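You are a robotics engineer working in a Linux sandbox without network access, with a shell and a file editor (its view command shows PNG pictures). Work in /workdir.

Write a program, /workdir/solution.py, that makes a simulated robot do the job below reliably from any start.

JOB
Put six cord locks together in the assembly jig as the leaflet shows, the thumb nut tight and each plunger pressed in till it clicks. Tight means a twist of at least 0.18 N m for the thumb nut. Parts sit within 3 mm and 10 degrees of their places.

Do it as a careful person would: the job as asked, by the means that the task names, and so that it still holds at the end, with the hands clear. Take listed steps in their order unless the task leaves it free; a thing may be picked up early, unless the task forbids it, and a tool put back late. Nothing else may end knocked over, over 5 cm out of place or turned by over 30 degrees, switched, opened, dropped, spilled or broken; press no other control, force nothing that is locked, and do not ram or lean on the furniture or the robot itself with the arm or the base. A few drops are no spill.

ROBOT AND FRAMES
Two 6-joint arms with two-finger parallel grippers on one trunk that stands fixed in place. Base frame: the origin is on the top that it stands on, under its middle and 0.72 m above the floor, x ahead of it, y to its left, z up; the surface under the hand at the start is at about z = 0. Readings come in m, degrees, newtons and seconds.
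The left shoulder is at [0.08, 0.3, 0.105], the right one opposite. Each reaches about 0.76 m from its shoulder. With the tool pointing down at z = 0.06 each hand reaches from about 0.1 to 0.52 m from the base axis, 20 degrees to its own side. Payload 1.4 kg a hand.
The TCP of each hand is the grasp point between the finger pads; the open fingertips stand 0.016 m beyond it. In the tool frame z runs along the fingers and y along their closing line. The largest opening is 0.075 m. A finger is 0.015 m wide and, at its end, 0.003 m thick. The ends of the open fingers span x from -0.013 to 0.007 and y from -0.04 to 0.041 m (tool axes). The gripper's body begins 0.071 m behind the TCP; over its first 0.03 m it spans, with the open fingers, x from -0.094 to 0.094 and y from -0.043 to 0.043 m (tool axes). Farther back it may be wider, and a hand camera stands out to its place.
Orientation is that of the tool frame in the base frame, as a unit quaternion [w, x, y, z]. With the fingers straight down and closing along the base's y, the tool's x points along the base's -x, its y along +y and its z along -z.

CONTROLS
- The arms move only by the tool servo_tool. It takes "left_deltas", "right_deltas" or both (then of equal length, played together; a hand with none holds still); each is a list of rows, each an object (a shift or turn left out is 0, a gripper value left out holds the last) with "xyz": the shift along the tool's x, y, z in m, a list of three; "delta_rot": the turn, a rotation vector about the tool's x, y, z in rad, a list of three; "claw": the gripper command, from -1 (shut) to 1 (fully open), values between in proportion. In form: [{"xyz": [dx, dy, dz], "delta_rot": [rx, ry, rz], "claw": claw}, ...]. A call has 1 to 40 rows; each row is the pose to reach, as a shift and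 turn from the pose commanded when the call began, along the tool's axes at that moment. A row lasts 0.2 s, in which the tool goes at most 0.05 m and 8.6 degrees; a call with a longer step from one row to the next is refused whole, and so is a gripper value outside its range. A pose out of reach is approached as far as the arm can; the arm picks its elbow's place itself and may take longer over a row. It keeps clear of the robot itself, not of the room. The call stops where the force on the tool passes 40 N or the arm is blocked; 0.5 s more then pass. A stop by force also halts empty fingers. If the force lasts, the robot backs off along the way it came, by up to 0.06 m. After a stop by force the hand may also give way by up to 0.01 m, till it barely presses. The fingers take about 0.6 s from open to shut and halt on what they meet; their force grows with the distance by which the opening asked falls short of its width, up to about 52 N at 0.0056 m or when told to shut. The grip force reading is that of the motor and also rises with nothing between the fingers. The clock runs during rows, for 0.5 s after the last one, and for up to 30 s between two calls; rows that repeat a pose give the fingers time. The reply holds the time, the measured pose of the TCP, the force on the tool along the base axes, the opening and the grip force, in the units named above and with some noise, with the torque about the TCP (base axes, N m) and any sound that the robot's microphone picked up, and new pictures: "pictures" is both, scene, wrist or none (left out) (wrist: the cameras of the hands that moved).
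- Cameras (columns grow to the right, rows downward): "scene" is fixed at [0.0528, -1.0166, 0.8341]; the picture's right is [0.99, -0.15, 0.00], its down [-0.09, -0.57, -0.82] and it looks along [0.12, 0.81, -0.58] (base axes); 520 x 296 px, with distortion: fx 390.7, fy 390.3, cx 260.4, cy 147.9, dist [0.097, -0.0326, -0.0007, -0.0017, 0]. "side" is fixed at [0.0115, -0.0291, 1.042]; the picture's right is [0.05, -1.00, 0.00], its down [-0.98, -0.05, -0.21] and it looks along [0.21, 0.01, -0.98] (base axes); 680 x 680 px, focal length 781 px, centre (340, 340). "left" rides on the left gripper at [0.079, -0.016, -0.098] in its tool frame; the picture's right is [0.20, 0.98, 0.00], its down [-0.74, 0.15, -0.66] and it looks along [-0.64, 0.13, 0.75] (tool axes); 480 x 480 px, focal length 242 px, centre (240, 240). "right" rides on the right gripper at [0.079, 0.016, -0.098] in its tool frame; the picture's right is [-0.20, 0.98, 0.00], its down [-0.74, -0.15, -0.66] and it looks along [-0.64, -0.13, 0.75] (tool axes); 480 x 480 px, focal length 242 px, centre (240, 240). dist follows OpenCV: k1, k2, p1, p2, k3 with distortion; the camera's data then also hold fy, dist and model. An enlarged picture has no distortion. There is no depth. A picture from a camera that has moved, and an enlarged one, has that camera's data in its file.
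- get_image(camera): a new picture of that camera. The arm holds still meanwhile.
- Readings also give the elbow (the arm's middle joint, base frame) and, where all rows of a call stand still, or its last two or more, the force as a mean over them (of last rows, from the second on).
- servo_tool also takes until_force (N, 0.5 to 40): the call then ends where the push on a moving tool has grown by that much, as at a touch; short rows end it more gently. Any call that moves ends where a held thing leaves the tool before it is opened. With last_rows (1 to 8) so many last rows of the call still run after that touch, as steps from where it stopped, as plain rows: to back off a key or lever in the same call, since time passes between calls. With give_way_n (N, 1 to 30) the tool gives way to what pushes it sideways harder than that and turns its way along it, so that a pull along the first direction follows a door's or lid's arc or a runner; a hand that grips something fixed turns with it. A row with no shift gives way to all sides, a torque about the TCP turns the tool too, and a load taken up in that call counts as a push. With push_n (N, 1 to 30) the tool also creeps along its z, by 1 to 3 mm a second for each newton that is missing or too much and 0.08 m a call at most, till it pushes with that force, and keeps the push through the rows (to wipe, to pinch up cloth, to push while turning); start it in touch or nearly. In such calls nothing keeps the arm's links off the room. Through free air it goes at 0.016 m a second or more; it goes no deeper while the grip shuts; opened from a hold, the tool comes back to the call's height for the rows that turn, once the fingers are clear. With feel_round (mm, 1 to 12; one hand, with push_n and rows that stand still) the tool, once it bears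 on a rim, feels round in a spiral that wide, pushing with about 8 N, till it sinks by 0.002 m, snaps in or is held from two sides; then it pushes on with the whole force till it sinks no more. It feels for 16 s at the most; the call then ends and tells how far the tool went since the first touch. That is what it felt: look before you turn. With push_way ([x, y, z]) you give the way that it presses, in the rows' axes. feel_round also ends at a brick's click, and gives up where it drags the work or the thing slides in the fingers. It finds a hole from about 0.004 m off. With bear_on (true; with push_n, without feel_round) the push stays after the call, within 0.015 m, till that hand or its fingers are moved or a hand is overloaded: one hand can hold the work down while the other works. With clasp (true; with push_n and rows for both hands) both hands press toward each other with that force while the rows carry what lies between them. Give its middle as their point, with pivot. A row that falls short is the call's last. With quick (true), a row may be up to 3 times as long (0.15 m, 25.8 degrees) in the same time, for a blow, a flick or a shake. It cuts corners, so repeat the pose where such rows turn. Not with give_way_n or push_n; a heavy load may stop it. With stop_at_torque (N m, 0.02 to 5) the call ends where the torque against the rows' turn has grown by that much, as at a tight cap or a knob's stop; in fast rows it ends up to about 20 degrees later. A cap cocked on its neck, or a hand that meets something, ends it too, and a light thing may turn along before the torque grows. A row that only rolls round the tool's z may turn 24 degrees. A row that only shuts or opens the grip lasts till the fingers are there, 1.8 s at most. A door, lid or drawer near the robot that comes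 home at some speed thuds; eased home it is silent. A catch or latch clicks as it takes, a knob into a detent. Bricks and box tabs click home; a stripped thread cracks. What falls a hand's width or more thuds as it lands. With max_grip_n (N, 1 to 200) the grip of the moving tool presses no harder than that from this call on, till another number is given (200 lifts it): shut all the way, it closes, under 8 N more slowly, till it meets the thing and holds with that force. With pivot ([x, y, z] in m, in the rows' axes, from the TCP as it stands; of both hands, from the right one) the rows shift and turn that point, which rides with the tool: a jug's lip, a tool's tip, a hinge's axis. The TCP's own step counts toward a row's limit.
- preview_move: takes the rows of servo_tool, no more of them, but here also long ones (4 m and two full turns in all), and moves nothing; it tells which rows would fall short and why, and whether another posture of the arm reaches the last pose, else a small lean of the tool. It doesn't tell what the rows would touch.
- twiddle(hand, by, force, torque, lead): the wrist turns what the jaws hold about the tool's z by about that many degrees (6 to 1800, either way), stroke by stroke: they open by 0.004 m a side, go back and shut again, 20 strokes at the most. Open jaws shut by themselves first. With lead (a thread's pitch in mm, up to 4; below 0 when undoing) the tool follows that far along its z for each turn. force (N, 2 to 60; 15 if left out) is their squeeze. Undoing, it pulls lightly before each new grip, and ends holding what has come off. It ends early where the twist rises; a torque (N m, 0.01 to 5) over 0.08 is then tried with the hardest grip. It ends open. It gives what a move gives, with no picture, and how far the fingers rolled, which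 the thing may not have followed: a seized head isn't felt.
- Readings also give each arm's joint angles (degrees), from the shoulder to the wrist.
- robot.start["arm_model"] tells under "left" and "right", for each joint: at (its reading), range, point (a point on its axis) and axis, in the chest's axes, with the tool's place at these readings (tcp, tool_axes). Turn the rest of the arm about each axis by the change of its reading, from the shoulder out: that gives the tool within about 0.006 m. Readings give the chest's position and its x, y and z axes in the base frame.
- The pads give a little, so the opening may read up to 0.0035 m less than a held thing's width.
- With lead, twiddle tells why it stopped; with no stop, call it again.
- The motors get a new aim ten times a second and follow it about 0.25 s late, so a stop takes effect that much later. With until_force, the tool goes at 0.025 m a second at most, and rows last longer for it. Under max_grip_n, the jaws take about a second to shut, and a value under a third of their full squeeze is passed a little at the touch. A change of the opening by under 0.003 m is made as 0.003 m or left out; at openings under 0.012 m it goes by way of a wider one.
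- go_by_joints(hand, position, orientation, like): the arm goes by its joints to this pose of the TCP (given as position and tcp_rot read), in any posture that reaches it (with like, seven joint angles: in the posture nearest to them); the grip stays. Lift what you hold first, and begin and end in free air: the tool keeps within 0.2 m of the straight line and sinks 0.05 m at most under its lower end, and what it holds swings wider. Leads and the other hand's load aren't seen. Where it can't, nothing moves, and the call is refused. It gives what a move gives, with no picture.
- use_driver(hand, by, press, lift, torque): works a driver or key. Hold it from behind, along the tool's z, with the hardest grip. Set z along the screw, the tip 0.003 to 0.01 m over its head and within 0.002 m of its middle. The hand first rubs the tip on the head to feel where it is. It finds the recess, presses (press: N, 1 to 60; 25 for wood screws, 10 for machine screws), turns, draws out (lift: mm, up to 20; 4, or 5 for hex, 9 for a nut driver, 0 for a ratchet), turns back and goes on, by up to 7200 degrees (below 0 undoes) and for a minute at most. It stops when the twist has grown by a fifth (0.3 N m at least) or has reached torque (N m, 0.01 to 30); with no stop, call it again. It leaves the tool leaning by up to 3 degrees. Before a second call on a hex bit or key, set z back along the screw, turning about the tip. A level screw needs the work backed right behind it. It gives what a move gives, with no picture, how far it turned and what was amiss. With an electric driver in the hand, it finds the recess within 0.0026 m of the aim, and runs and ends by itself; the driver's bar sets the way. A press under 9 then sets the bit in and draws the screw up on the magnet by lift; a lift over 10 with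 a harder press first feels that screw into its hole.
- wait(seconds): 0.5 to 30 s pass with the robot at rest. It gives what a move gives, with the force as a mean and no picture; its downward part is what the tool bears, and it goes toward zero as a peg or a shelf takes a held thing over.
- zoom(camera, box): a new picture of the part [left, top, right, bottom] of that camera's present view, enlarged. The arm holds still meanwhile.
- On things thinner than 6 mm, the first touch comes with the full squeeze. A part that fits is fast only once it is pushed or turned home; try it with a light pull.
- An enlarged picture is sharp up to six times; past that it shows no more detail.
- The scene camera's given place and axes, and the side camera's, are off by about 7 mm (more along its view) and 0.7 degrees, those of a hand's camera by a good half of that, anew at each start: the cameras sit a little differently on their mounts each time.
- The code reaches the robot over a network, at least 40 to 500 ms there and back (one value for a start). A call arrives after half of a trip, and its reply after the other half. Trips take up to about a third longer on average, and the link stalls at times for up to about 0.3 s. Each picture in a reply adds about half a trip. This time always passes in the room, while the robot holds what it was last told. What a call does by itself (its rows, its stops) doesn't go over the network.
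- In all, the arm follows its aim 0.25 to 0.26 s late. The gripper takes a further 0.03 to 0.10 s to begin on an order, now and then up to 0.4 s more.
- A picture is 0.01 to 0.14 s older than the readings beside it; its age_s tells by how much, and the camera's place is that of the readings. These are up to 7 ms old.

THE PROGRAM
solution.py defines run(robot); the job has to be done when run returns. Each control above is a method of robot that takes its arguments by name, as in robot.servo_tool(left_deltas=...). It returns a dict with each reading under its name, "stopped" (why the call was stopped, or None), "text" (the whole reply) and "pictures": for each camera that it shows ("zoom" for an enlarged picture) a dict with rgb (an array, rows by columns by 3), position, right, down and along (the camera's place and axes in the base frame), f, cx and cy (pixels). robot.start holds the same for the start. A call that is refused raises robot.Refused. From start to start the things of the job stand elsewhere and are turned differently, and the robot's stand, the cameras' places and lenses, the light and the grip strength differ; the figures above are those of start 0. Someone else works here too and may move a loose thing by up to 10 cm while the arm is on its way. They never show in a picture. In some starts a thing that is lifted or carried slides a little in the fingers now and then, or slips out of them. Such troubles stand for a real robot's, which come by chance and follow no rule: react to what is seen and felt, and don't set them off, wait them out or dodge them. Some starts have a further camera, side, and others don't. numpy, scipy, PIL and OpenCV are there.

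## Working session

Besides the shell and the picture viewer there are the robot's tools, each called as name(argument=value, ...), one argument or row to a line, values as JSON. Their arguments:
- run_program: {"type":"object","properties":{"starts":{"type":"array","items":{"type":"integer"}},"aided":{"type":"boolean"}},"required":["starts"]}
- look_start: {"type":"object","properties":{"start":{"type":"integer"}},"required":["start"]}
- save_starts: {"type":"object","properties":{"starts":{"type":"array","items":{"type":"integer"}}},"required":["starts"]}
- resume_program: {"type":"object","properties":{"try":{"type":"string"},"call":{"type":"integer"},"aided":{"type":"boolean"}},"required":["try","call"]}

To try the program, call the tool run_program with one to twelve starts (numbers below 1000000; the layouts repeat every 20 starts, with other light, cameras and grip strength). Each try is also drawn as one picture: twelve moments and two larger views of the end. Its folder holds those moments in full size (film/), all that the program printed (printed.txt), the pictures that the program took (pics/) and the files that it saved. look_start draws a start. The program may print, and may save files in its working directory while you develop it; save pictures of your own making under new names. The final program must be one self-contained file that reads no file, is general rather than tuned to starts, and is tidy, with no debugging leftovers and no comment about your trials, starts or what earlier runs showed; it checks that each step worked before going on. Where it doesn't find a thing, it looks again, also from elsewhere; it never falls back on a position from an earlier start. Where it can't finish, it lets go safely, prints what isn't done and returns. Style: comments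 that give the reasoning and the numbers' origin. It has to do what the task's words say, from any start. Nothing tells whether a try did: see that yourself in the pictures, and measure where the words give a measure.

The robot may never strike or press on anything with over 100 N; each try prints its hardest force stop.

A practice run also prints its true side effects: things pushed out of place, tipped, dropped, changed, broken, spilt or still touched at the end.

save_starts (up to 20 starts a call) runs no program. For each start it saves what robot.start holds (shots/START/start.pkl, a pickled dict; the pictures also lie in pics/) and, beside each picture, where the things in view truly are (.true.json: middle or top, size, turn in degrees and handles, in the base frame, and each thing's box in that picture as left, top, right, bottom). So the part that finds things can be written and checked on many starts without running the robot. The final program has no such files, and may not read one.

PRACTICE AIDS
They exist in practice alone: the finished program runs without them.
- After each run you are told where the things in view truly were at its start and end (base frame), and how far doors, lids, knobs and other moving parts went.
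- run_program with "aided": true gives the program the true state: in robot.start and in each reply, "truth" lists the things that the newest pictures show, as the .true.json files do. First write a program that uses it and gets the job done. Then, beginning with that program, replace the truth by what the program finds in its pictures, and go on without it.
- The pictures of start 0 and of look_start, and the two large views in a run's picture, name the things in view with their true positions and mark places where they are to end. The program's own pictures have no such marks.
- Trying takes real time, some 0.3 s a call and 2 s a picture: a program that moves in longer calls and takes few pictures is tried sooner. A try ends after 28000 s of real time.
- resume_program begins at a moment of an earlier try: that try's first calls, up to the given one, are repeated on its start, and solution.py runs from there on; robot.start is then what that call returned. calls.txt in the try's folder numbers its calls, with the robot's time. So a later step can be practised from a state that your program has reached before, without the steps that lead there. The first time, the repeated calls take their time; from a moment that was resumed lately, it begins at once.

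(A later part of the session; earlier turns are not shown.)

View /workdir/v/side0.png

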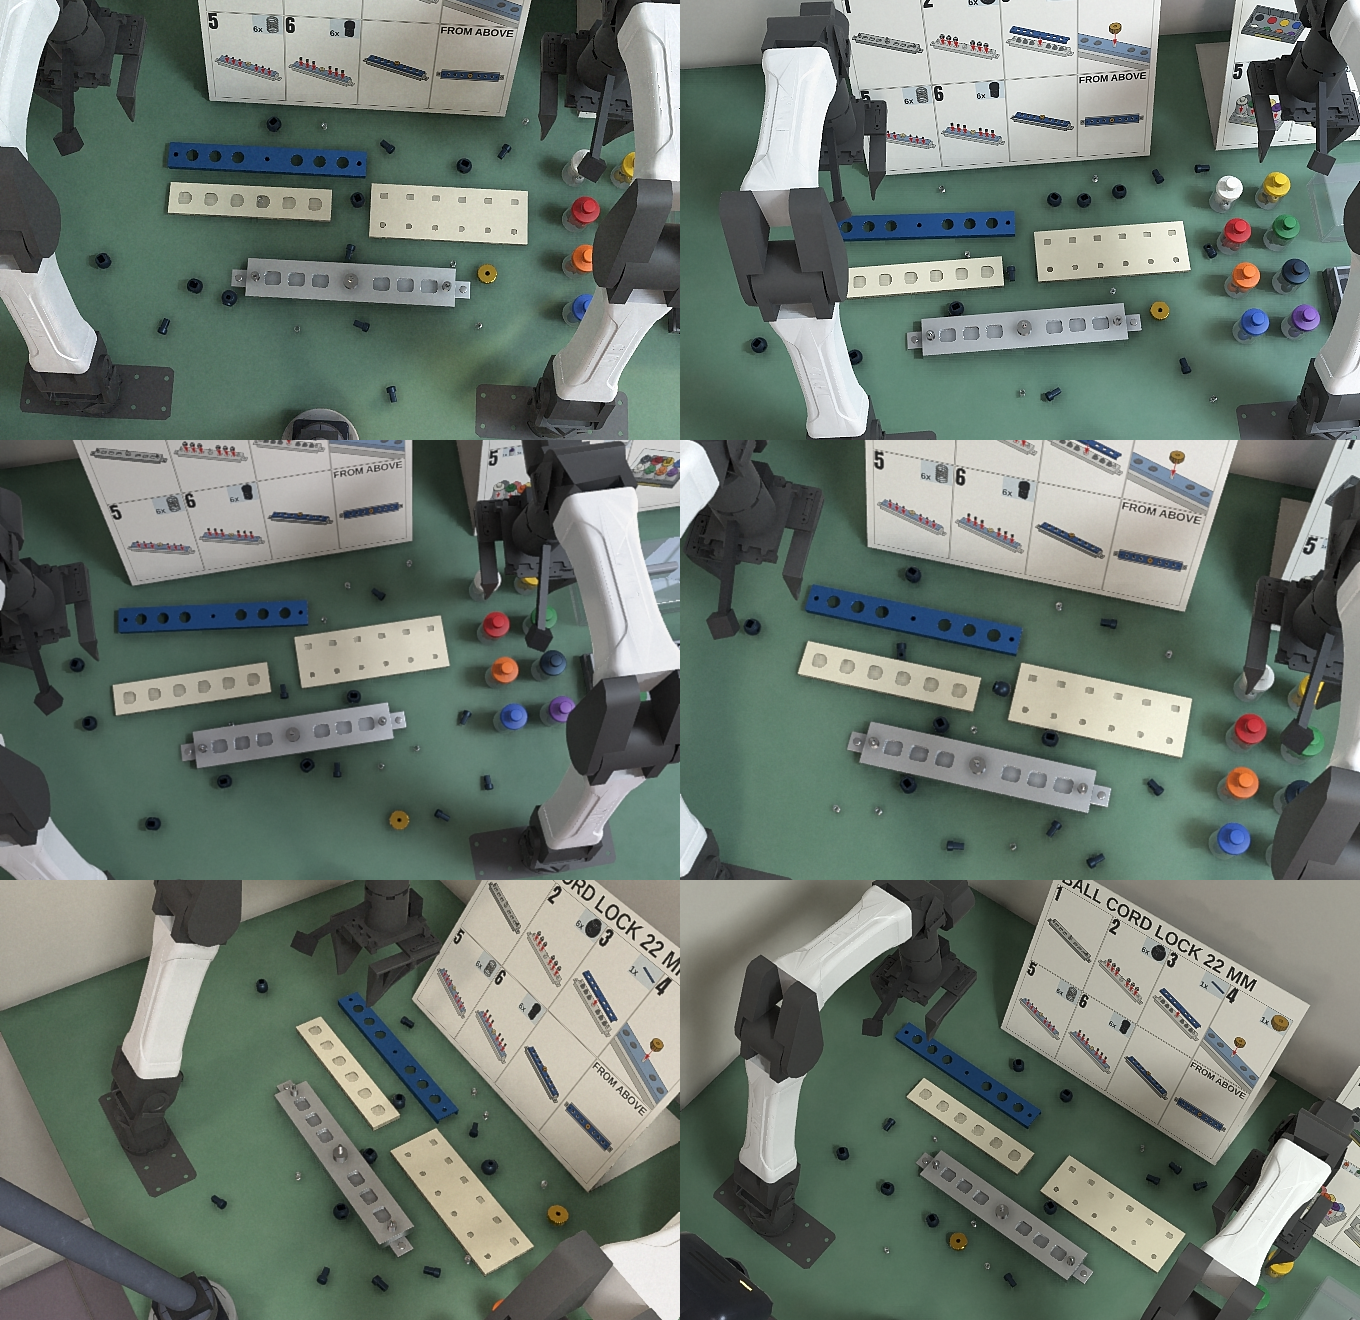

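View /workdir/v/side1.png

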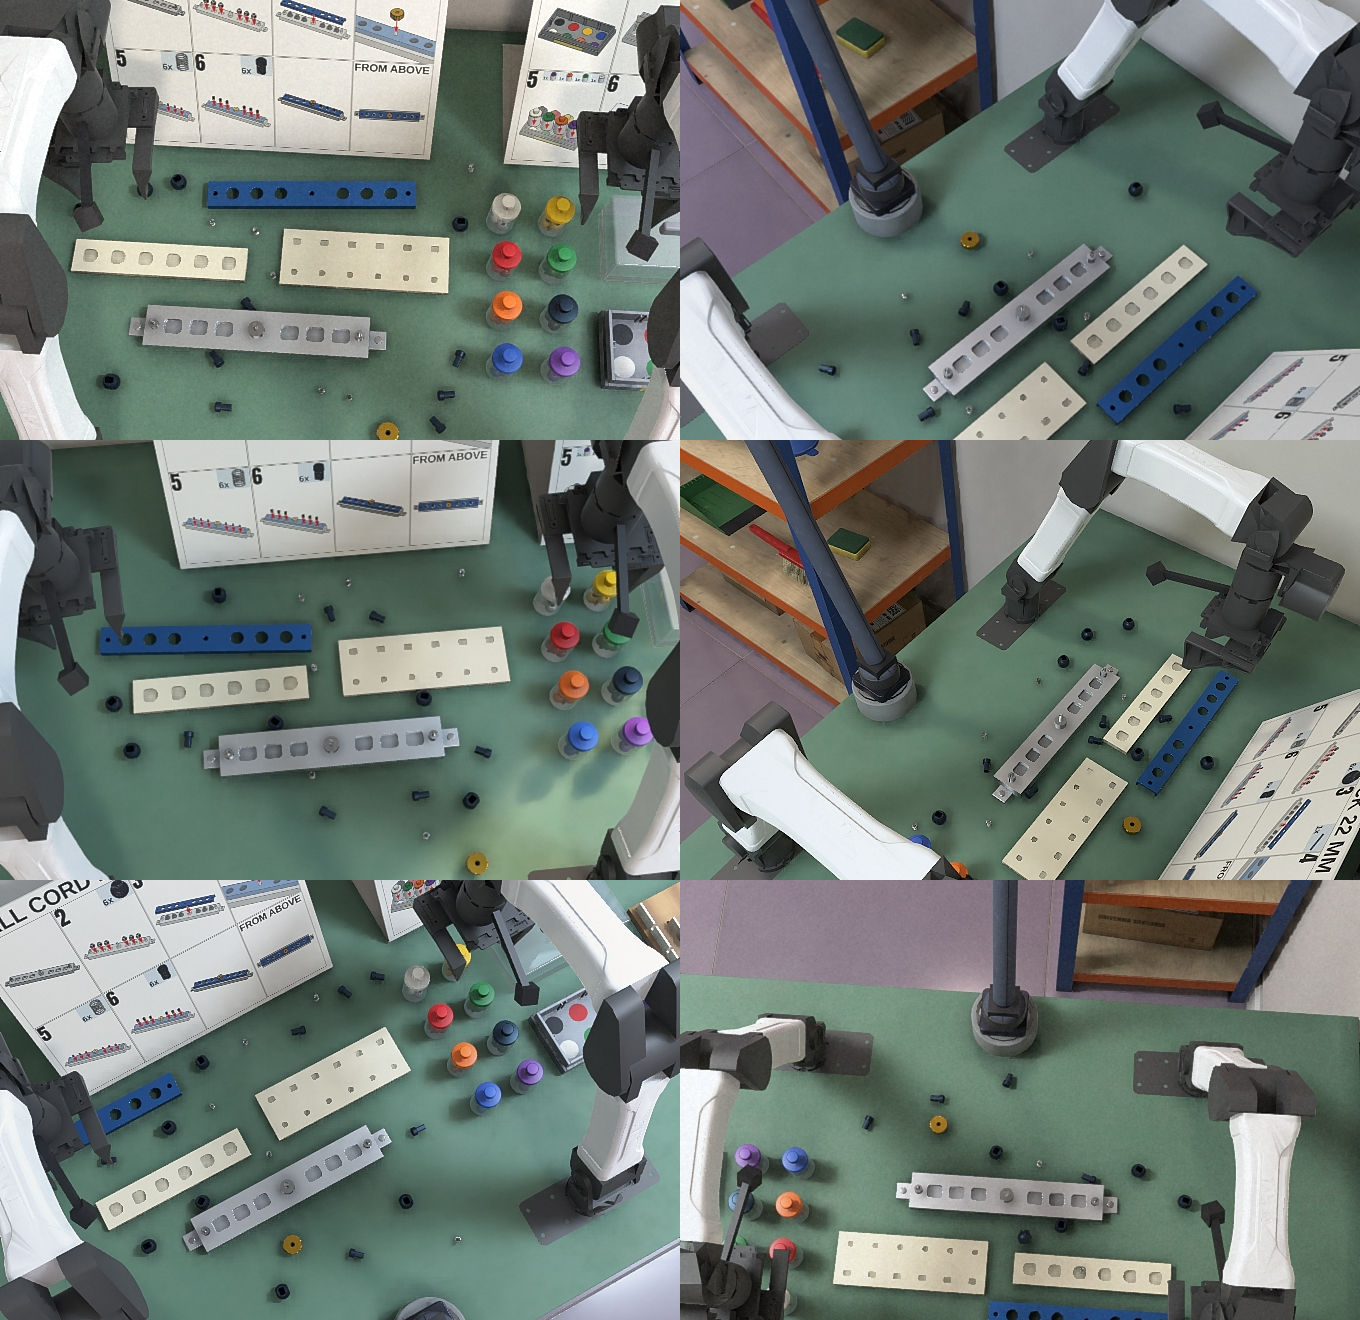

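View /workdir/v/scene.png

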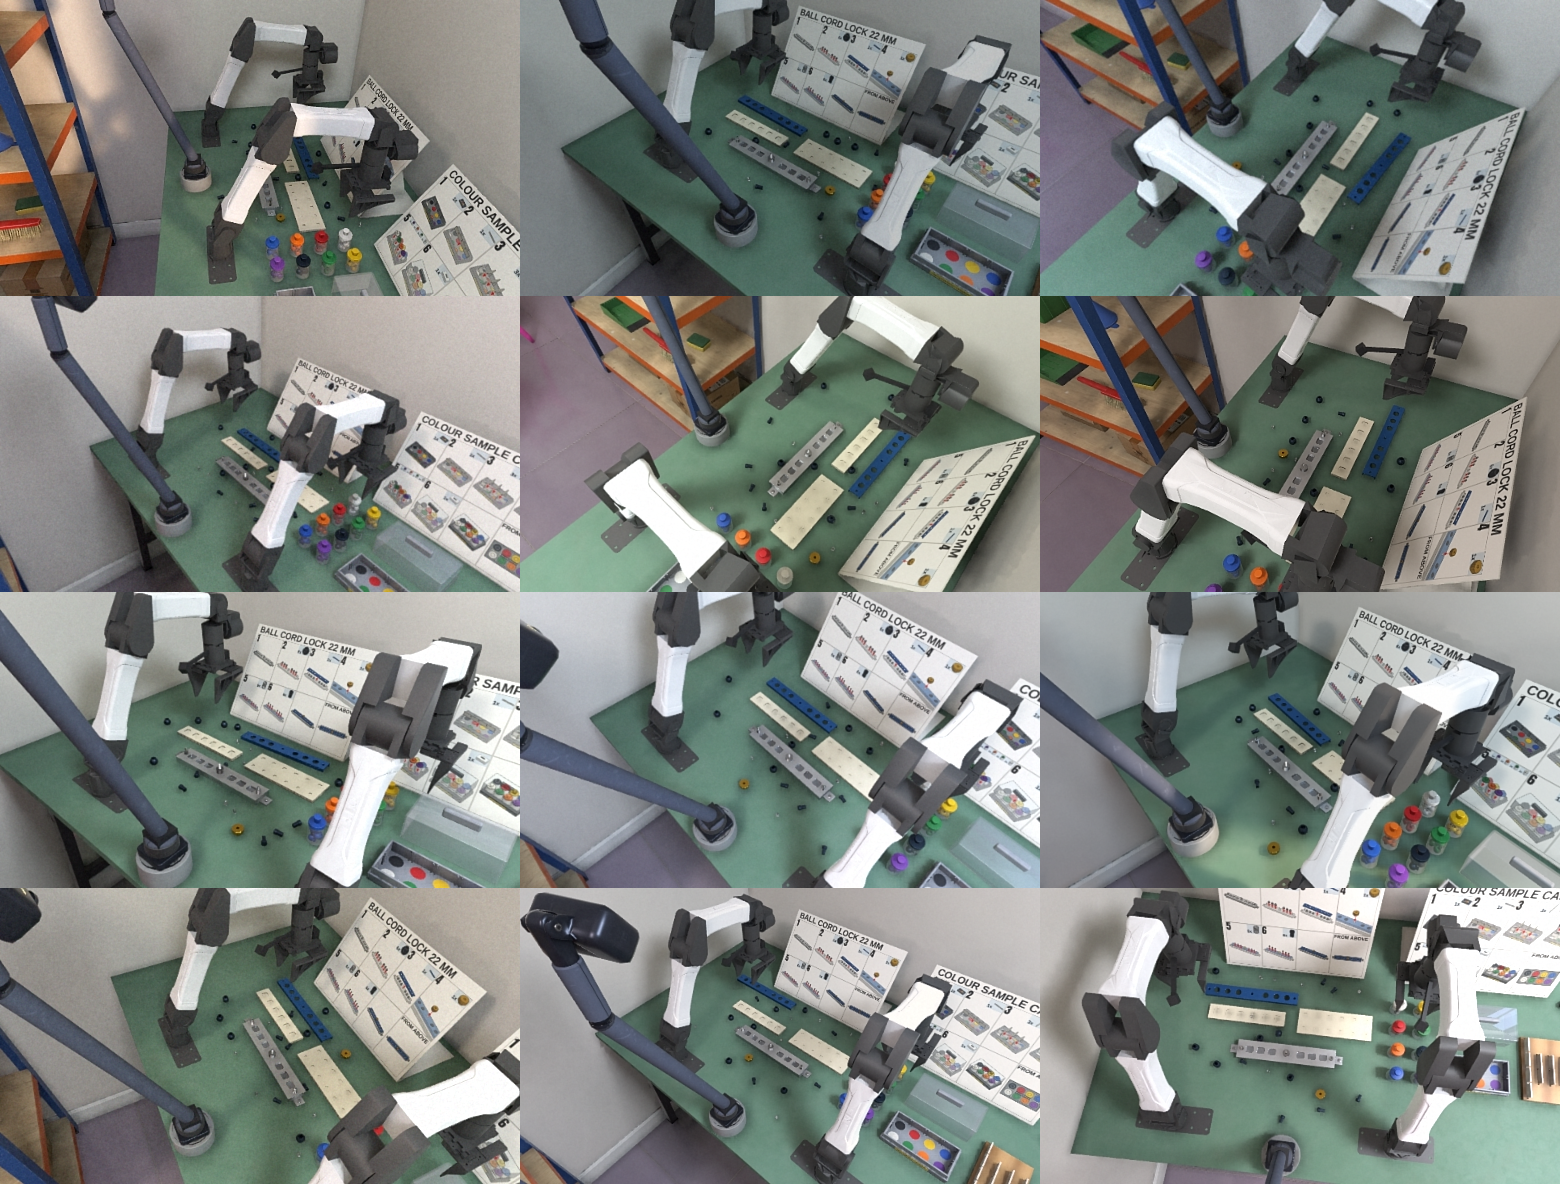

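```bash
cd /workdir; cat > solution.py <<'E'
import numpy as np, time
def run(robot):
    print(robot.start.get('truth'))
    print([a for a in dir(robot) if not a.startswith('_')])
    for box in ([320,20,660,360],[340,60,460,180],[410,70,530,190],[470,110,590,230],[520,160,640,280],[320,130,440,250],[360,160,480,280],[420,190,540,310],[470,230,590,350],[230,320,430,520]):
        t=time.time()
        r=robot.zoom(camera='side',box=box)
        p=r['pictures']['zoom']
        print(time.time()-t,{a:(b if a!='rgb' else b.shape) for a,b in p.items()})
    print(r['text'], list(r))
E
```

```text
(no output)
```

run_program(
  starts=[5],
  aided=true,
)

```text
start 5: the program ran to its end; ended at 4 s after 10 calls; force stops 0; side effects: none; picture: runs/002_start5/film.png
truly, at the start (base frame, m): keeper bar middle [0.431, 0.219, 0.006], turned -90.0 degrees; cord lock ball middle [0.199, 0.1, 0.01], turned 65.0 degrees; cord lock ball middle [0.495, 0.066, 0.01], turned 85.0 degrees; cord lock ball middle [0.197, 0.188, 0.01], turned -75.0 degrees; cord lock ball middle [0.493, 0.161, 0.01], turned 41.0 degrees; cord lock ball middle [0.2, 0.282, 0.01], turned 54.0 degrees; cord lock ball middle [0.323, -0.029, 0.01], turned -115.0 degrees; small spring middle [0.493, -0.083, 0.005], turned 76.0 degrees; thumb nut middle [0.195, 0.047, 0.008], turned 79.0 degrees; loose plunger middle [0.284, 0.26, 0.006], turned -178.0 degrees; loose plunger middle [0.218, -0.22, 0.006], turned 140.0 degrees; loose plunger middle [0.459, -0.127, 0.006], turned 100.0 degrees; loose plunger middle [0.494, -0.19, 0.006], turned -34.0 degrees; loose plunger middle [0.496, -0.143, 0.006], turned 80.0 degrees; loose plunger middle [0.196, -0.049, 0.006], turned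 -107.0 degrees; sample tube middle [0.377, -0.282, 0.033], turned 47.0 degrees
truly, at the end (base frame, m): keeper bar middle [0.431, 0.219, 0.006], turned -90.0 degrees; cord lock ball middle [0.199, 0.1, 0.01], turned 65.0 degrees; small spring middle [0.308, 0.186, 0.005], turned -15.0 degrees; cord lock ball middle [0.495, 0.066, 0.01], turned 85.0 degrees; small spring middle [0.193, -0.009, 0.005], turned 92.0 degrees; cord lock ball middle [0.197, 0.188, 0.01], turned -75.0 degrees; small spring middle [0.167, -0.125, 0.005], turned -74.0 degrees; cord lock ball middle [0.493, 0.161, 0.01], turned 41.0 degrees; cord lock ball middle [0.2, 0.282, 0.01], turned 54.0 degrees; small spring middle [0.233, 0.049, 0.005], turned 177.0 degrees; cord lock ball middle [0.323, -0.029, 0.01], turned -115.0 degrees; small spring middle [0.493, -0.083, 0.005], turned 76.0 degrees; thumb nut middle [0.195, 0.047, 0.008], turned 79.0 degrees; loose plunger middle [0.284, 0.26, 0.006], turned -178.0 degrees; loose plunger middle [0.218, -0.22, 0.006], turned 140.0 degrees; loose plunger middle [0.459, -0.127, 0.006], turned 100.0 degrees
ong': array([ 0.3368,  0.2559, -0.9061]), 'f': 5293.5, 'cx': 0.0, 'cy': 1586.7, 'age_s': 0.125, 'rgb': (680, 680, 3)}
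0.4211885929107666 {'position': array([-0.1328, -0.3166,  1.3291]), 'right': array([ 0.605 , -0.7962,  0.    ]), 'down': array([-0.7215, -0.5482, -0.423 ]), 'along': array([ 0.3368,  0.2559, -0.9061]), 'f': 5293.5, 'cx': -396.7, 'cy': 1530.0, 'age_s': 0.11, 'rgb': (680, 680, 3)}
0.42414069175720215 {'position': array([-0.1328, -0.3166,  1.3291]), 'right': array([ 0.605 , -0.7962,  0.    ]), 'down': array([-0.7215, -0.5482, -0.423 ]), 'along': array([ 0.3368,  0.2559, -0.9061]), 'f': 5293.5, 'cx': -736.7, 'cy': 1303.3, 'age_s': 0.128, 'rgb': (680, 680, 3)}
0.4707961082458496 {'position': array([-0.1328, -0.3166,  1.3291]), 'right': array([ 0.605 , -0.7962,  0.    ]), 'down': array([-0.7215, -0.5482, -0.423 ]), 'along': array([ 0.3368,  0.2559, -0.9061]), 'f': 5293.5, 'cx': -1020.0, 'cy': 1020.0, 'age_s': 0.116, 'rgb': (680, 680, 3)}
0.43828248977661133 {'position': array([-0.1328, -0.3166,  1.3291]), 'right': array([ 0.605 , -0.7962,  0.    ]), 'down': array([-0.7215, -0.5482, -0.423 ]), 'along': array([ 0.3368,  0.2559, -0.9061]), 'f': 5293.5, 'cx': 113.3, 'cy': 1190.0, 'age_s': 0.124, 'rgb': (680, 680, 3)}
0.4451932907104492 {'position': array([-0.1328, -0.3166,  1.3291]), 'right': array([ 0.605 , -0.7962,  0.    ]), 'down': array([-0.7215, -0.5482, -0.423 ]), 'along': array([ 0.3368,  0.2559, -0.9061]), 'f': 5293.5, 'cx': -113.3, 'cy': 1020.0, 'age_s': 0.139, 'rgb': (680, 680, 3)}
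0.4468376636505127 {'position': array([-0.1328, -0.3166,  1.3291]), 'right': array([ 0.605 , -0.7962,  0.    ]), 'down': array([-0.7215, -0.5482, -0.423 ]), 'along': array([ 0.3368,  0.2559, -0.9061]), 'f': 5293.5, 'cx': -453.3, 'cy': 850.0, 'age_s': 0.121, 'rgb': (680, 680, 3)}
0.44780445098876953 {'position': array([-0.1328, -0.3166,  1.3291]), 'right': array([ 0.605 , -0.7962,  0.    ]), 'down': array([-0.7215, -0.5482, -0.423 ]), 'along': array([ 0.3368,  0.2559, -0.9061]), 'f': 5293.5, 'cx': -736.7, 'cy': 623.3, 'age_s': 0.126, 'rgb': (680, 680, 3)}
0.48816585540771484 {'position': array([-0.1328, -0.3166,  1.3291]), 'right': array([ 0.605 , -0.7962,  0.    ]), 'down': array([-0.7215, -0.5482, -0.423 ]), 'along': array([ 0.3368,  0.2559, -0.9061]), 'f': 3176.1, 'cx': 374.0, 'cy': 68.0, 'age_s': 0.127, 'rgb': (680, 680, 3)}
3.40 times; it has an f, cx and cy of its own ['stopped', 'text', '3.40 times; it has an f, cx and cy of its own', 'truth', 'pictures']
```

```bash
cd /workdir; ls -R runs | head -60; cat runs/002_start5/calls.txt; cat runs/002_start5/printed.txt | head -c 5000; python3 -c "
import cv2,numpy as np,glob
f=sorted(glob.glob('runs/002_start5/pics/*zoom*.png'));print(f)
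ims=[cv2.resize(cv2.imread(x),(560,560),interpolation=cv2.INTER_AREA) for x in f[:9]]
cv2.imwrite('v/a.png',np.vstack([np.hstack(ims[i*3:i*3+3]) for i in range(3)]))
"
```

```text
runs:
002_start5

runs/002_start5:
calls.txt
film
film.png
pics
printed.txt
solution.py

runs/002_start5/film:
00_0s.png
01_0s.png
02_0s.png
03_0s.png
04_0s.png
05_0s.png
06_4s.png
07_4s.png
08_4s.png
09_4s.png
10_4s.png
11_4s.png

runs/002_start5/pics:
000_left.json
000_left.png
000_right.json
000_right.png
000_scene.json
000_scene.png
000_side.json
000_side.png
001_zoom.json
001_zoom.png
002_zoom.json
002_zoom.png
003_zoom.json
003_zoom.png
004_zoom.json
004_zoom.png
005_zoom.json
005_zoom.png
006_zoom.json
006_zoom.png
007_zoom.json
007_zoom.png
008_zoom.json
008_zoom.png
009_zoom.json
009_zoom.png
010_zoom.json
010_zoom.png
1 0.2 s zoom
2 0.6 s zoom
3 0.9 s zoom
4 1.3 s zoom
5 1.7 s zoom
6 2.0 s zoom
7 2.4 s zoom
8 2.8 s zoom
9 3.1 s zoom
10 3.5 s zoom
[{'name': 'keeper bar', 'centre': [0.431, 0.219, 0.006], 'size': [0.276, 0.036, 0.011], 'yaw': -90.0, 'tilt': 0, 'foot_top_z': [0.0, 0.011]}, {'name': 'cord lock ball', 'centre': [0.199, 0.1, 0.01], 'size': [0.022, 0.018, 0.02], 'yaw': 65.0, 'tilt': 0, 'foot_top_z': [0.0, 0.021]}, {'name': 'cord lock ball', 'centre': [0.495, 0.066, 0.01], 'size': [0.022, 0.018, 0.02], 'yaw': 85.0, 'tilt': 0, 'foot_top_z': [0.0, 0.021]}, {'name': 'cord lock ball', 'centre': [0.197, 0.188, 0.01], 'size': [0.022, 0.018, 0.02], 'yaw': -75.0, 'tilt': 0, 'foot_top_z': [0.0, 0.021]}, {'name': 'cord lock ball', 'centre': [0.493, 0.161, 0.01], 'size': [0.022, 0.018, 0.02], 'yaw': 41.0, 'tilt': 0, 'foot_top_z': [0.0, 0.021]}, {'name': 'cord lock ball', 'centre': [0.2, 0.282, 0.01], 'size': [0.022, 0.018, 0.02], 'yaw': 54.0, 'tilt': 0, 'foot_top_z': [0.0, 0.021]}, {'name':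 'cord lock ball', 'centre': [0.323, -0.029, 0.01], 'size': [0.022, 0.018, 0.02], 'yaw': -115.0, 'tilt': 0, 'foot_top_z': [0.0, 0.021]}, {'name': 'small spring', 'centre': [0.493, -0.083, 0.005], 'size': [0.007, 0.007, 0.01], 'yaw': 76.0, 'tilt': 0, 'foot_top_z': [0.0, 0.01]}, {'name': 'thumb nut', 'centre': [0.195, 0.047, 0.008], 'size': [0.026, 0.026, 0.016], 'yaw': 79.0, 'tilt': 0, 'foot_top_z': [0.0, 0.016]}, {'name': 'loose plunger', 'centre': [0.284, 0.26, 0.006], 'size': [0.013, 0.013, 0.021], 'yaw': -178.0, 'tilt': 84, 'foot_top_z': [-0.001, 0.014]}, {'name': 'loose plunger', 'centre': [0.218, -0.22, 0.006], 'size': [0.013, 0.013, 0.021], 'yaw': 140.0, 'tilt': 84, 'foot_top_z': [-0.001, 0.014]}, {'name': 'loose plunger', 'centre': [0.459, -0.127, 0.006], 'size': [0.013, 0.013, 0.021], 'yaw': 100.0, 'tilt': 84, 'foot_top_z': [-0.001, 0.014]}, {'name': 'loose plunger', 'centre': [0.494, -0.19, 0.006], 'size': [0.013, 0.013, 0.021], 'yaw': -34.0, 'tilt': 84, 'foot_top_z': [-0.001, 0.014]}, {'name': 'loose plunger', 'centre': [0.496, -0.143, 0.006], 'size': [0.013, 0.013, 0.021], 'yaw': 80.0, 'tilt': 84, 'foot_top_z': [-0.001, 0.014]}, {'name': 'loose plunger', 'centre': [0.196, -0.049, 0.006], 'size': [0.013, 0.013, 0.021], 'yaw': -107.0, 'tilt': 84, 'foot_top_z': [-0.001, 0.014]}, {'name': 'sample tube', 'centre': [0.377, -0.282, 0.033], 'size': [0.036, 0.036, 0.066], 'yaw': 47.0, 'tilt': 0, 'foot_top_z': [0.0, 0.066]}]
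['Refused', 'start']
0.5112993717193604 {'position': array([-0.1328, -0.3166,  1.3291]), 'right': array([ 0.605 , -0.7962,  0.    ]), 'down': array([-0.7215, -0.5482, -0.423 ]), 'along': array([ 0.3368,  0.2559, -0.9061]), 'f': 1868.3, 'cx': 40.0, 'cy': 640.0, 'age_s': 0.134, 'rgb': (680, 680, 3)}
0.4799625873565674 {'position': array([-0.1328, -0.3166,  1.3291]), 'right': array([ 0.605 , -0.7962,  0.    ]), 'down': array([-0.7215, -0.5482, -0.423 ]), 'along': array([ 0.3368,  0.2559, -0.9061]), 'f': 5293.5, 'cx': 0.0, 'cy': 1586.7, 'age_s': 0.125, 'rgb': (680, 680, 3)}
0.4211885929107666 {'position': array([-0.1328, -0.3166,  1.3291]), 'right': array([ 0.605 , -0.7962,  0.    ]), 'down': array([-0.7215, -0.5482, -0.423 ]), 'along': array([ 0.3368,  0.2559, -0.9061]), 'f': 5293.5, 'cx': -396.7, 'cy': 1530.0, 'age_s': 0.11, 'rgb': (680, 680, 3)}
0.42414069175720215 {'position': array([-0.1328, -0.3166,  1.3291]), 'right': array([ 0.605 , -0.7962,  0.    ]), 'down': array([-0.7215, -0.5482, -0.423 ]), 'along': array([ 0.3368,  0.2559, -0.9061]), 'f': 5293.5, 'cx': -736.7, 'cy': 1303.3, 'age_s': 0.128, 'rgb': (680, 680, 3)}
0.4707961082458496 {'position': array([-0.1328, -0.3166,  1.3291]), 'right': array([ 0.605 , -0.7962,  0.    ]), 'down': array([-0.7215, -0.5482, -0.423 ]), 'along': array([ 0.3368,  0.2559, -0.9061]), 'f': 5293.5, 'cx': -1020.0, 'cy': 1020.0, 'age_s': 0.116, 'rgb': (680, 680, 3)}
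0.43828248977661133 {'position': array([-0.1328, -0.3166,  1.3291]), 'right': array([ 0.605 , -0.7962,  0.    ]), 'down': array([-0.7215, -0.5482, -0.423 ]), 'along': array([ 0.3368,  0.2559, -0.9061]), 'f': 5293.5, 'cx': 113.3, 'cy': 1190.0, 'age_s': 0.124, 'rgb': (680, 680, 3)}
0.4451932907104492 {'position': array([-0.1328, -0.3166,  1.3291]), 'right': array([ 0.605 , -0.7962,  0.    ]), 'down': array([-0.7215, -0.5482, -0.423 ]), 'along': array([ 0.3368,  0.2559, -0.9061]), 'f': 5293.5, 'cx': -113.3, 'cy': 1020.0, 'age_s': 0.139, 'rgb': (680, 680, 3)}
0.4468376636505127 {'position': array([-0.1328, -0.3166,  1.3291]), 'right': array([ 0.605 , -0.7962,  0.    ]), 'down': array([-0.7215, -0.5482, -0.423 ]), 'along': array([ 0.3368,  0.2559, -0.9061]), 'f': 5293.5, 'cx': -453.3, 'cy': 850.0, 'age_s': 0.121, 'rgb': (680, 680, 3)}
0.44780445098876953 {'position': array([-0.1328, -0.3166,  1.3291]), 'right': array([ 0.605 , -0.7962,  0.    ]), 'down': array([-0.7215, -0.5482, -0.423 ]), 'along': array([ 0.3368,  0.2559, -0.9061]), 'f': 5293.5, 'cx': -736.7, 'cy': 623.3, 'age_s': 0.126, 'rgb': (680, 680, 3)}
0.48816585540771484 {'position': array([-0.1328, -0.3166,  1.3291]), 'right': array([ 0.605 , -0.7962,  0.    ]), 'down': array([-0.7215, -0.5482, -0['runs/002_start5/pics/001_zoom.png', 'runs/002_start5/pics/002_zoom.png', 'runs/002_start5/pics/003_zoom.png', 'runs/002_start5/pics/004_zoom.png', 'runs/002_start5/pics/005_zoom.png', 'runs/002_start5/pics/006_zoom.png', 'runs/002_start5/pics/007_zoom.png', 'runs/002_start5/pics/008_zoom.png', 'runs/002_start5/pics/009_zoom.png', 'runs/002_start5/pics/010_zoom.png']
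```

View /workdir/v/a.png

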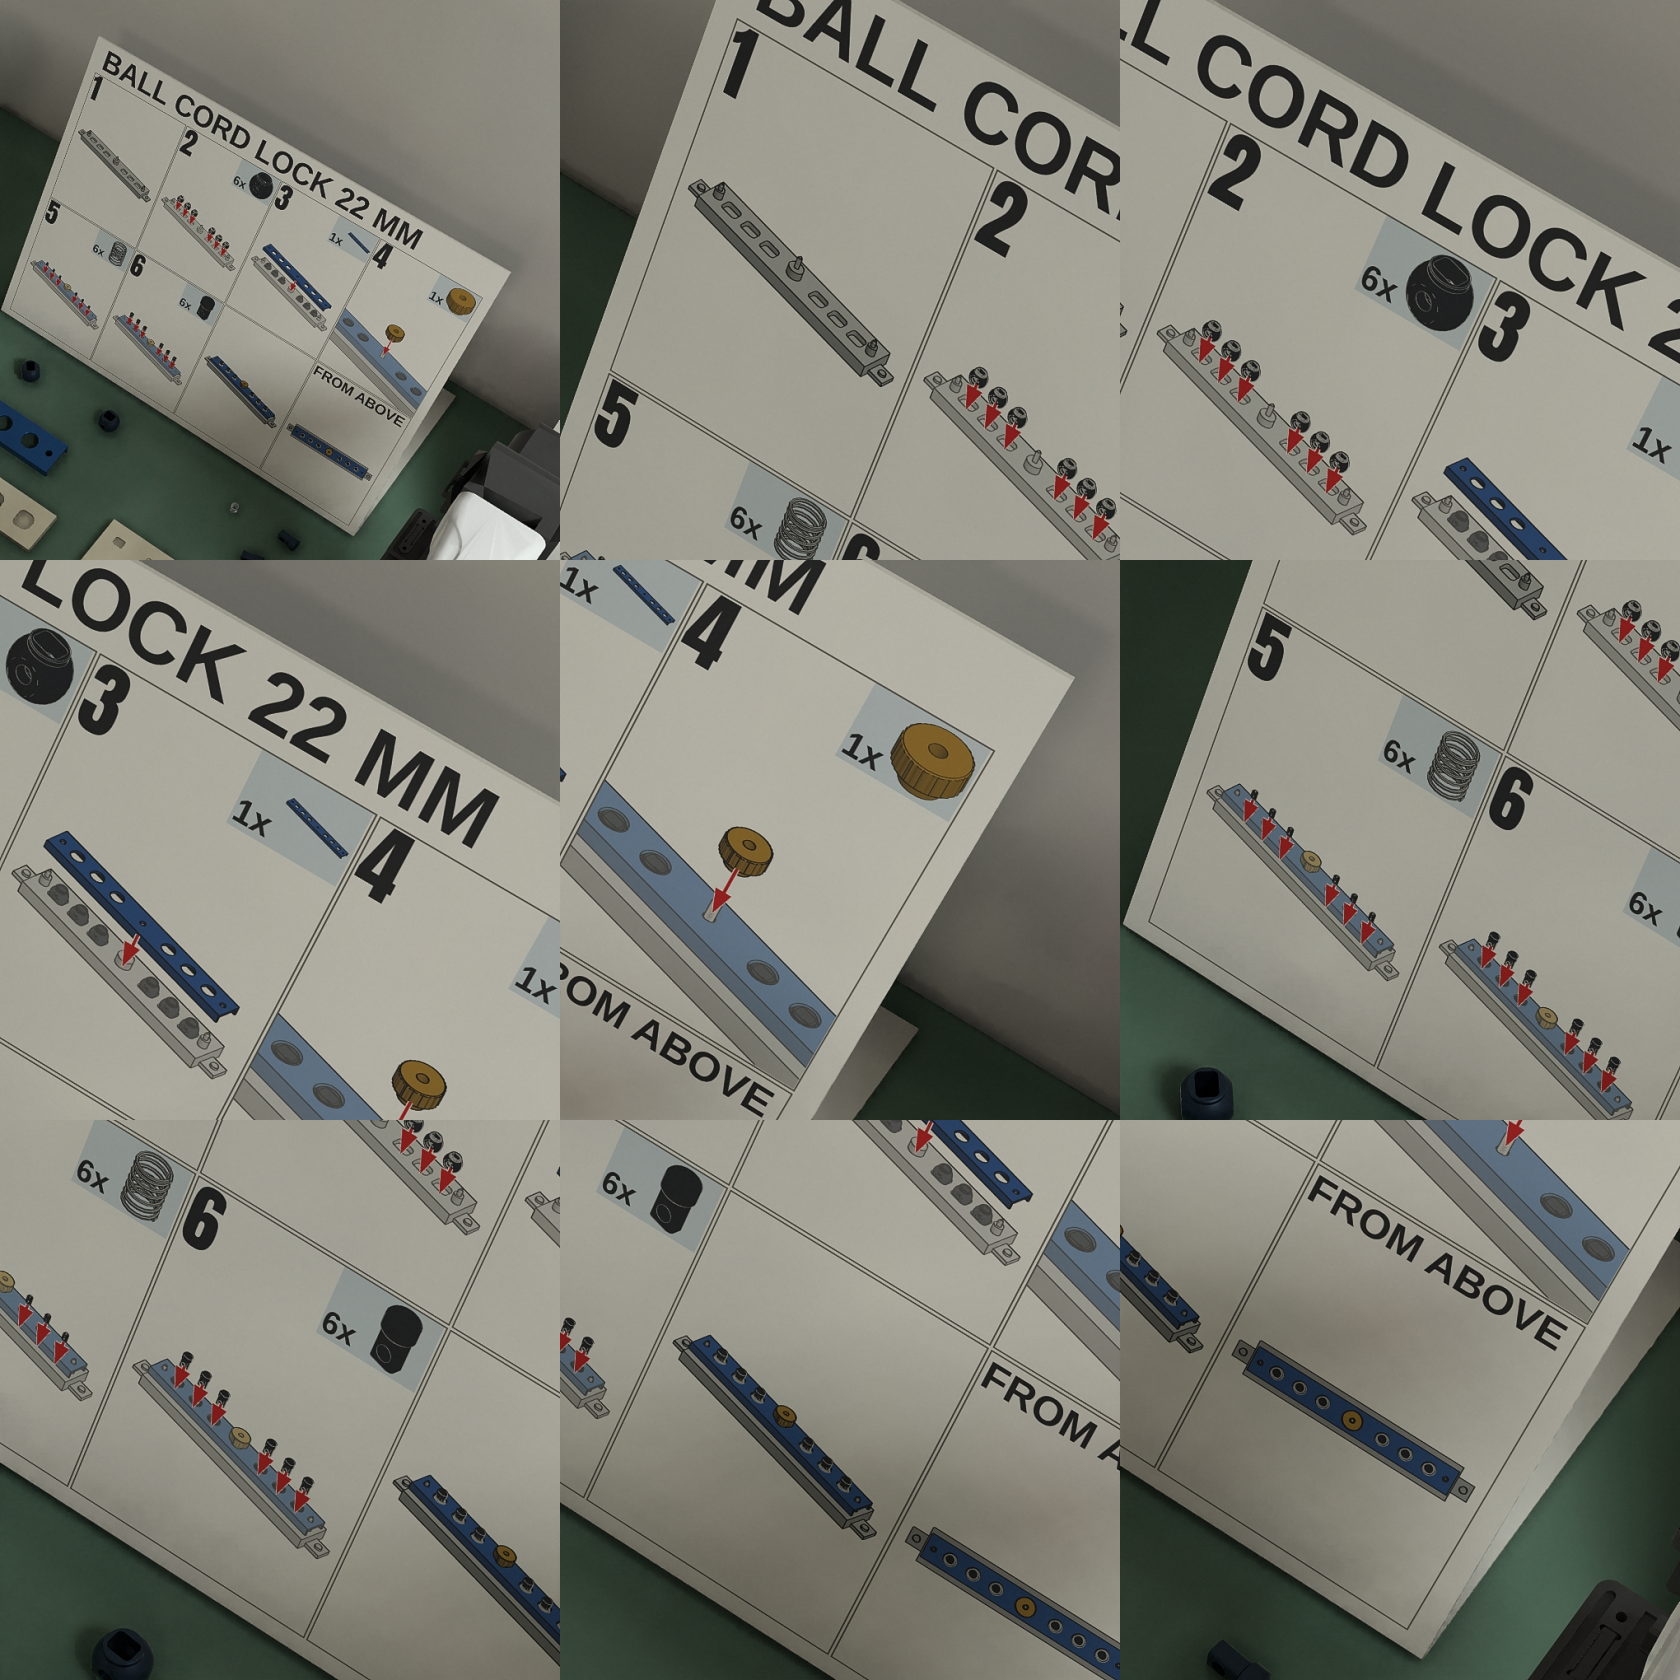

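```bash
cd /workdir; grep -v == /tmp/lst.txt | awk '{n=$1" "$2; for(i=1;i<=NF;i++) if($i ~ /^[0-9]+$/) t=$i; print n, t}' | sort | uniq -c; cat > solution.py <<'E'
import numpy as np, time, os, sys, pickle
from scipy.spatial.transform import Rotation as Rot
def proj(p,X):
    d=np.array(X)-p['position']
    return p['cx']+p['f']*d@p['right']/(d@p['along']), p['cy']+p['f']*d@p['down']/(d@p['along'])
def run(robot):
    print(os.getcwd(), os.path.exists('/workdir/v'), os.cpu_count())
    p=robot.start['pictures']['side']
    for t in robot.start['truth']:
        if 'plunger' in t['name'] or 'ball' in t['name']:
            u,v=proj(p,t['centre'])
    for box in ([150,280,270,400],[300,290,420,410],[430,290,550,410],[250,170,370,290]):
        robot.zoom(camera='side',box=box)
    # right arm to above plunger at 0.164,-0.045 
    rows=[{'xyz':list(np.array([0.234,0.253,0.0])*(i+1)/12)} for i in range(12)]
    t=time.time()
    r=robot.servo_tool(right_deltas=rows,pictures='wrist')
    print(time.time()-t,r['text'],list(r))
    r=robot.servo_tool(right_deltas=[{'xyz':[0,0,0.02*(i+1)]} for i in range(4)],pictures='wrist')
    print(r['text'])
    print(robot.preview_move(right_deltas=[{'xyz':[0,0,-0.3]}])['text'])
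    r=robot.wait(seconds=1); print(r['text'])
    r=robot.get_image(camera='right'); print(r['text'])
    p=r['pictures']['right']
    for X in ([0.164,-0.045,0.006],[0.22,-0.03,0.02]):
        u,v=proj(p,X)
        r=robot.zoom(camera='right',box=[int(u)-50,int(v)-50,int(u)+50,int(v)+50]); print(r['text'])
E
```

```text
    114 cord lock 0
      1 cord lock 68
      3 cord lock 90
      2 cord lock 96
     20 keeper bar 0
      1 loose plunger 79
     77 loose plunger 84
      5 loose plunger 86
      1 sample tube 0
     73 small spring 0
      3 small spring 90
     20 thumb nut 0
```

run_program(
  starts=[0],
  aided=true,
)

```text
start 0: the program ran to its end; ended at 10 s after 11 calls; force stops 0; side effects: none; picture: runs/003_start0/film.png
truly, at the start (base frame, m): keeper bar middle [0.39, 0.098, 0.006], turned -90.0 degrees; cord lock ball middle [0.442, 0.092, 0.01], turned -42.0 degrees; small spring middle [0.445, 0.021, 0.005], turned -56.0 degrees; cord lock ball middle [0.205, 0.182, 0.01], turned 73.0 degrees; cord lock ball middle [0.233, 0.309, 0.01], turned 35.0 degrees; small spring middle [0.467, -0.262, 0.005], turned -94.0 degrees; cord lock ball middle [0.191, 0.134, 0.009], turned 77.0 degrees; cord lock ball middle [0.337, -0.031, 0.01], turned -153.0 degrees; cord lock ball middle [0.394, -0.177, 0.01], turned -115.0 degrees; thumb nut middle [0.242, -0.21, 0.008], turned 103.0 degrees; loose plunger middle [0.148, 0.219, 0.006], turned -16.0 degrees; loose plunger middle [0.264, -0.024, 0.006], turned 167.0 degrees; loose plunger middle [0.419, -0.069, 0.006], turned 51.0 degrees; loose plunger middle [0.164, -0.045, 0.006], turned 70.0 degrees; loose plunger middle [0.42, -0.233, 0.006], turned 146.0 degrees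; loose plunger middle [0.075, -0.09, 0.006], turned -165.0 degrees
truly, at the end (base frame, m): keeper bar middle [0.39, 0.098, 0.006], turned -90.0 degrees; cord lock ball middle [0.442, 0.092, 0.01], turned -42.0 degrees; small spring middle [0.445, 0.021, 0.005], turned -56.0 degrees; cord lock ball middle [0.205, 0.182, 0.01], turned 73.0 degrees; cord lock ball middle [0.233, 0.309, 0.01], turned 35.0 degrees; small spring middle [0.467, -0.262, 0.005], turned -94.0 degrees; cord lock ball middle [0.191, 0.134, 0.009], turned 77.0 degrees; small spring middle [0.154, 0.041, 0.005], turned -142.0 degrees; cord lock ball middle [0.337, -0.031, 0.01], turned -153.0 degrees; small spring middle [0.172, -0.201, 0.005], turned -19.0 degrees; cord lock ball middle [0.394, -0.177, 0.01], turned -115.0 degrees; thumb nut middle [0.242, -0.21, 0.008], turned 103.0 degrees; loose plunger middle [0.148, 0.219, 0.006], turned -16.0 degrees; loose plunger middle [0.264, -0.024, 0.006], turned 167.0 degrees; loose plunger middle [0.419, -0.069, 0.006], turned 51.0 degrees; loose plunger middle [0.12, -0.123, 0.006], turned 65.0 degrees
elbow: [0.0808, -0.265, 0.368]
right joints allow a turn about the tool's z of: [50.0, -190.0]
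chest position: [0.0, -0.0001, 0.1049]
chest axes: [[1.0, 0.0, 0.0], [0.0, 1.0, 0.0], [0.0, 0.0, 1.0]] ['stopped', 'text', 'clock', 'left_position', 'left_tcp_rot', 'left_contact_force', 'left_wrist_torque', 'left_finger_gap', 'left_gripper_force', 'left_joint angles', 'left_elbow', 'right_position', 'right_tcp_rot', 'right_contact_force', 'right_wrist_torque', 'right_finger_gap', 'right_gripper_force', 'right_joint angles', 'right_elbow', "right joints allow a turn about the tool's z of", 'chest position', 'chest axes', 'truth', 'pictures']
clock: 6.5
left_position: [0.3984, 0.2979, 0.1316]
left_tcp_rot: [0.001, -0.001, 1.0, -0.002]
left_contact_force: [-0.6, -0.1, -0.3]
left_wrist_torque: [0.01, 0.0, 0.02]
left_finger_gap: 0.075
left_gripper_force: 0.2
left_joint angles: [0.3, 24.9, 0.0, 72.6, 82.4, 89.8, 0.3]
left_elbow: [0.1909, 0.2988, 0.3439]
right_position: [0.1645, -0.0443, 0.0528]
right_tcp_rot: [-0.001, 0.0, 1.0, 0.004]
right_contact_force: [0.0, -0.8, 1.2]
right_wrist_torque: [-0.01, 0.05, -0.01]
right_finger_gap: 0.075
right_gripper_force: 0.1
right_joint angles: [59.6, 7.3, 0.0, 113.6, 58.8, 89.6, 59.6]
right_elbow: [0.0871, -0.2541, 0.367]
right joints allow a turn about the tool's z of: [50.0, -190.0]
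chest position: [0.0, -0.0001, 0.1049]
chest axes: [[1.0, 0.0, 0.0], [0.0, 1.0, 0.0], [0.0, 0.0, 1.0]]
right hand would fall short: row 1 (row 1: joint 4 at its end (1 is at the shoulder); short by 0.172 m and 0.0 degrees; no clear posture reaches the last pose from here)
clock: 8.7
left_position: [0.3984, 0.2979, 0.1316]
left_tcp_rot: [0.001, -0.001, 1.0, -0.002]
left_contact_force: [0.1, 0.0, 0.1]
left_mean force: [-0.74, 0.05, -0.47]
left_wrist_torque: [-0.01, 0.0, -0.02]
left_finger_gap: 0.075
left_gripper_force: 0.0
left_joint angles: [0.3, 24.9, 0.0, 72.6, 82.4, 89.8, 0.3]
left_elbow: [0.1909, 0.2988, 0.3439]
right_position: [0.1645, -0.0445, 0.0529]
right_tcp_rot: [-0.002, 0.0, 1.0, 0.004]
right_contact_force: [0.1, -0.7, 1.3]
right_mean force: [0.29, -0.1, 1.46]
right_wrist_torque: [0.0, 0.04, 0.02]
right_finger_gap: 0.075
right_gripper_force: 0.0
right_joint angles: [59.6, 7.3, 0.0, 113.6, 58.9, 89.6, 59.6]
right_elbow: [0.0871, -0.2541, 0.367]
chest position: [0.0, -0.0001, 0.1049]
chest axes: [[1.0, 0.0, 0.0], [0.0, 1.0, 0.0], [0.0, 0.0, 1.0]]
taken
4.80 times; it has an f, cx and cy of its own
4.80 times; it has an f, cx and cy of its own
```

```bash
cd /workdir; head -3 runs/003_start0/printed.txt; ls runs/003_start0/pics; cat > mont.py <<'E'
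import cv2,numpy as np,sys,glob
def mont(files,out,cols=3,size=520,gamma=1.0,label=True):
    ims=[]
    for f in files:
        im=cv2.imread(f) if isinstance(f,str) else f
        h,w=im.shape[:2]; s=size/max(h,w)
        im=cv2.resize(im,(int(round(w*s)),int(round(h*s))),interpolation=cv2.INTER_AREA if s<1 else cv2.INTER_CUBIC)
        if gamma!=1: im=(255*(im/255.)**gamma).astype(np.uint8)
        c=np.zeros((size,size,3),np.uint8); c[:im.shape[0],:im.shape[1]]=im
        if label and isinstance(f,str): cv2.putText(c,f.split('/')[-1][:-4],(4,14),0,0.5,(0,255,255),1)
        ims.append(c)
    while len(ims)%cols: ims.append(np.zeros_like(ims[0]))
    cv2.imwrite(out,np.vstack([np.hstack(ims[i:i+cols]) for i in range(0,len(ims),cols)]))
if __name__=='__main__':
    mont(sys.argv[4:],'/workdir/v/a.png',int(sys.argv[1]),int(sys.argv[2]),float(sys.argv[3]))
E
python3 mont.py 3 560 0.7 runs/003_start0/pics/00[1-9]*.png runs/003_start0/pics/01*.png
```

```text
/workdir/runs/003_start0 True 2
1.7103521823883057 clock: 4.8
left_position: [0.3984, 0.2979, 0.1316]
000_left.json
000_left.png
000_right.json
000_right.png
000_scene.json
000_scene.png
000_side.json
000_side.png
001_zoom.json
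001_zoom.png
002_zoom.json
002_zoom.png
003_zoom.json
003_zoom.png
004_zoom.json
004_zoom.png
005_right.json
005_right.png
006_right.json
006_right.png
010_right.json
010_right.png
011_zoom.json
011_zoom.png
012_zoom.json
012_zoom.png
```

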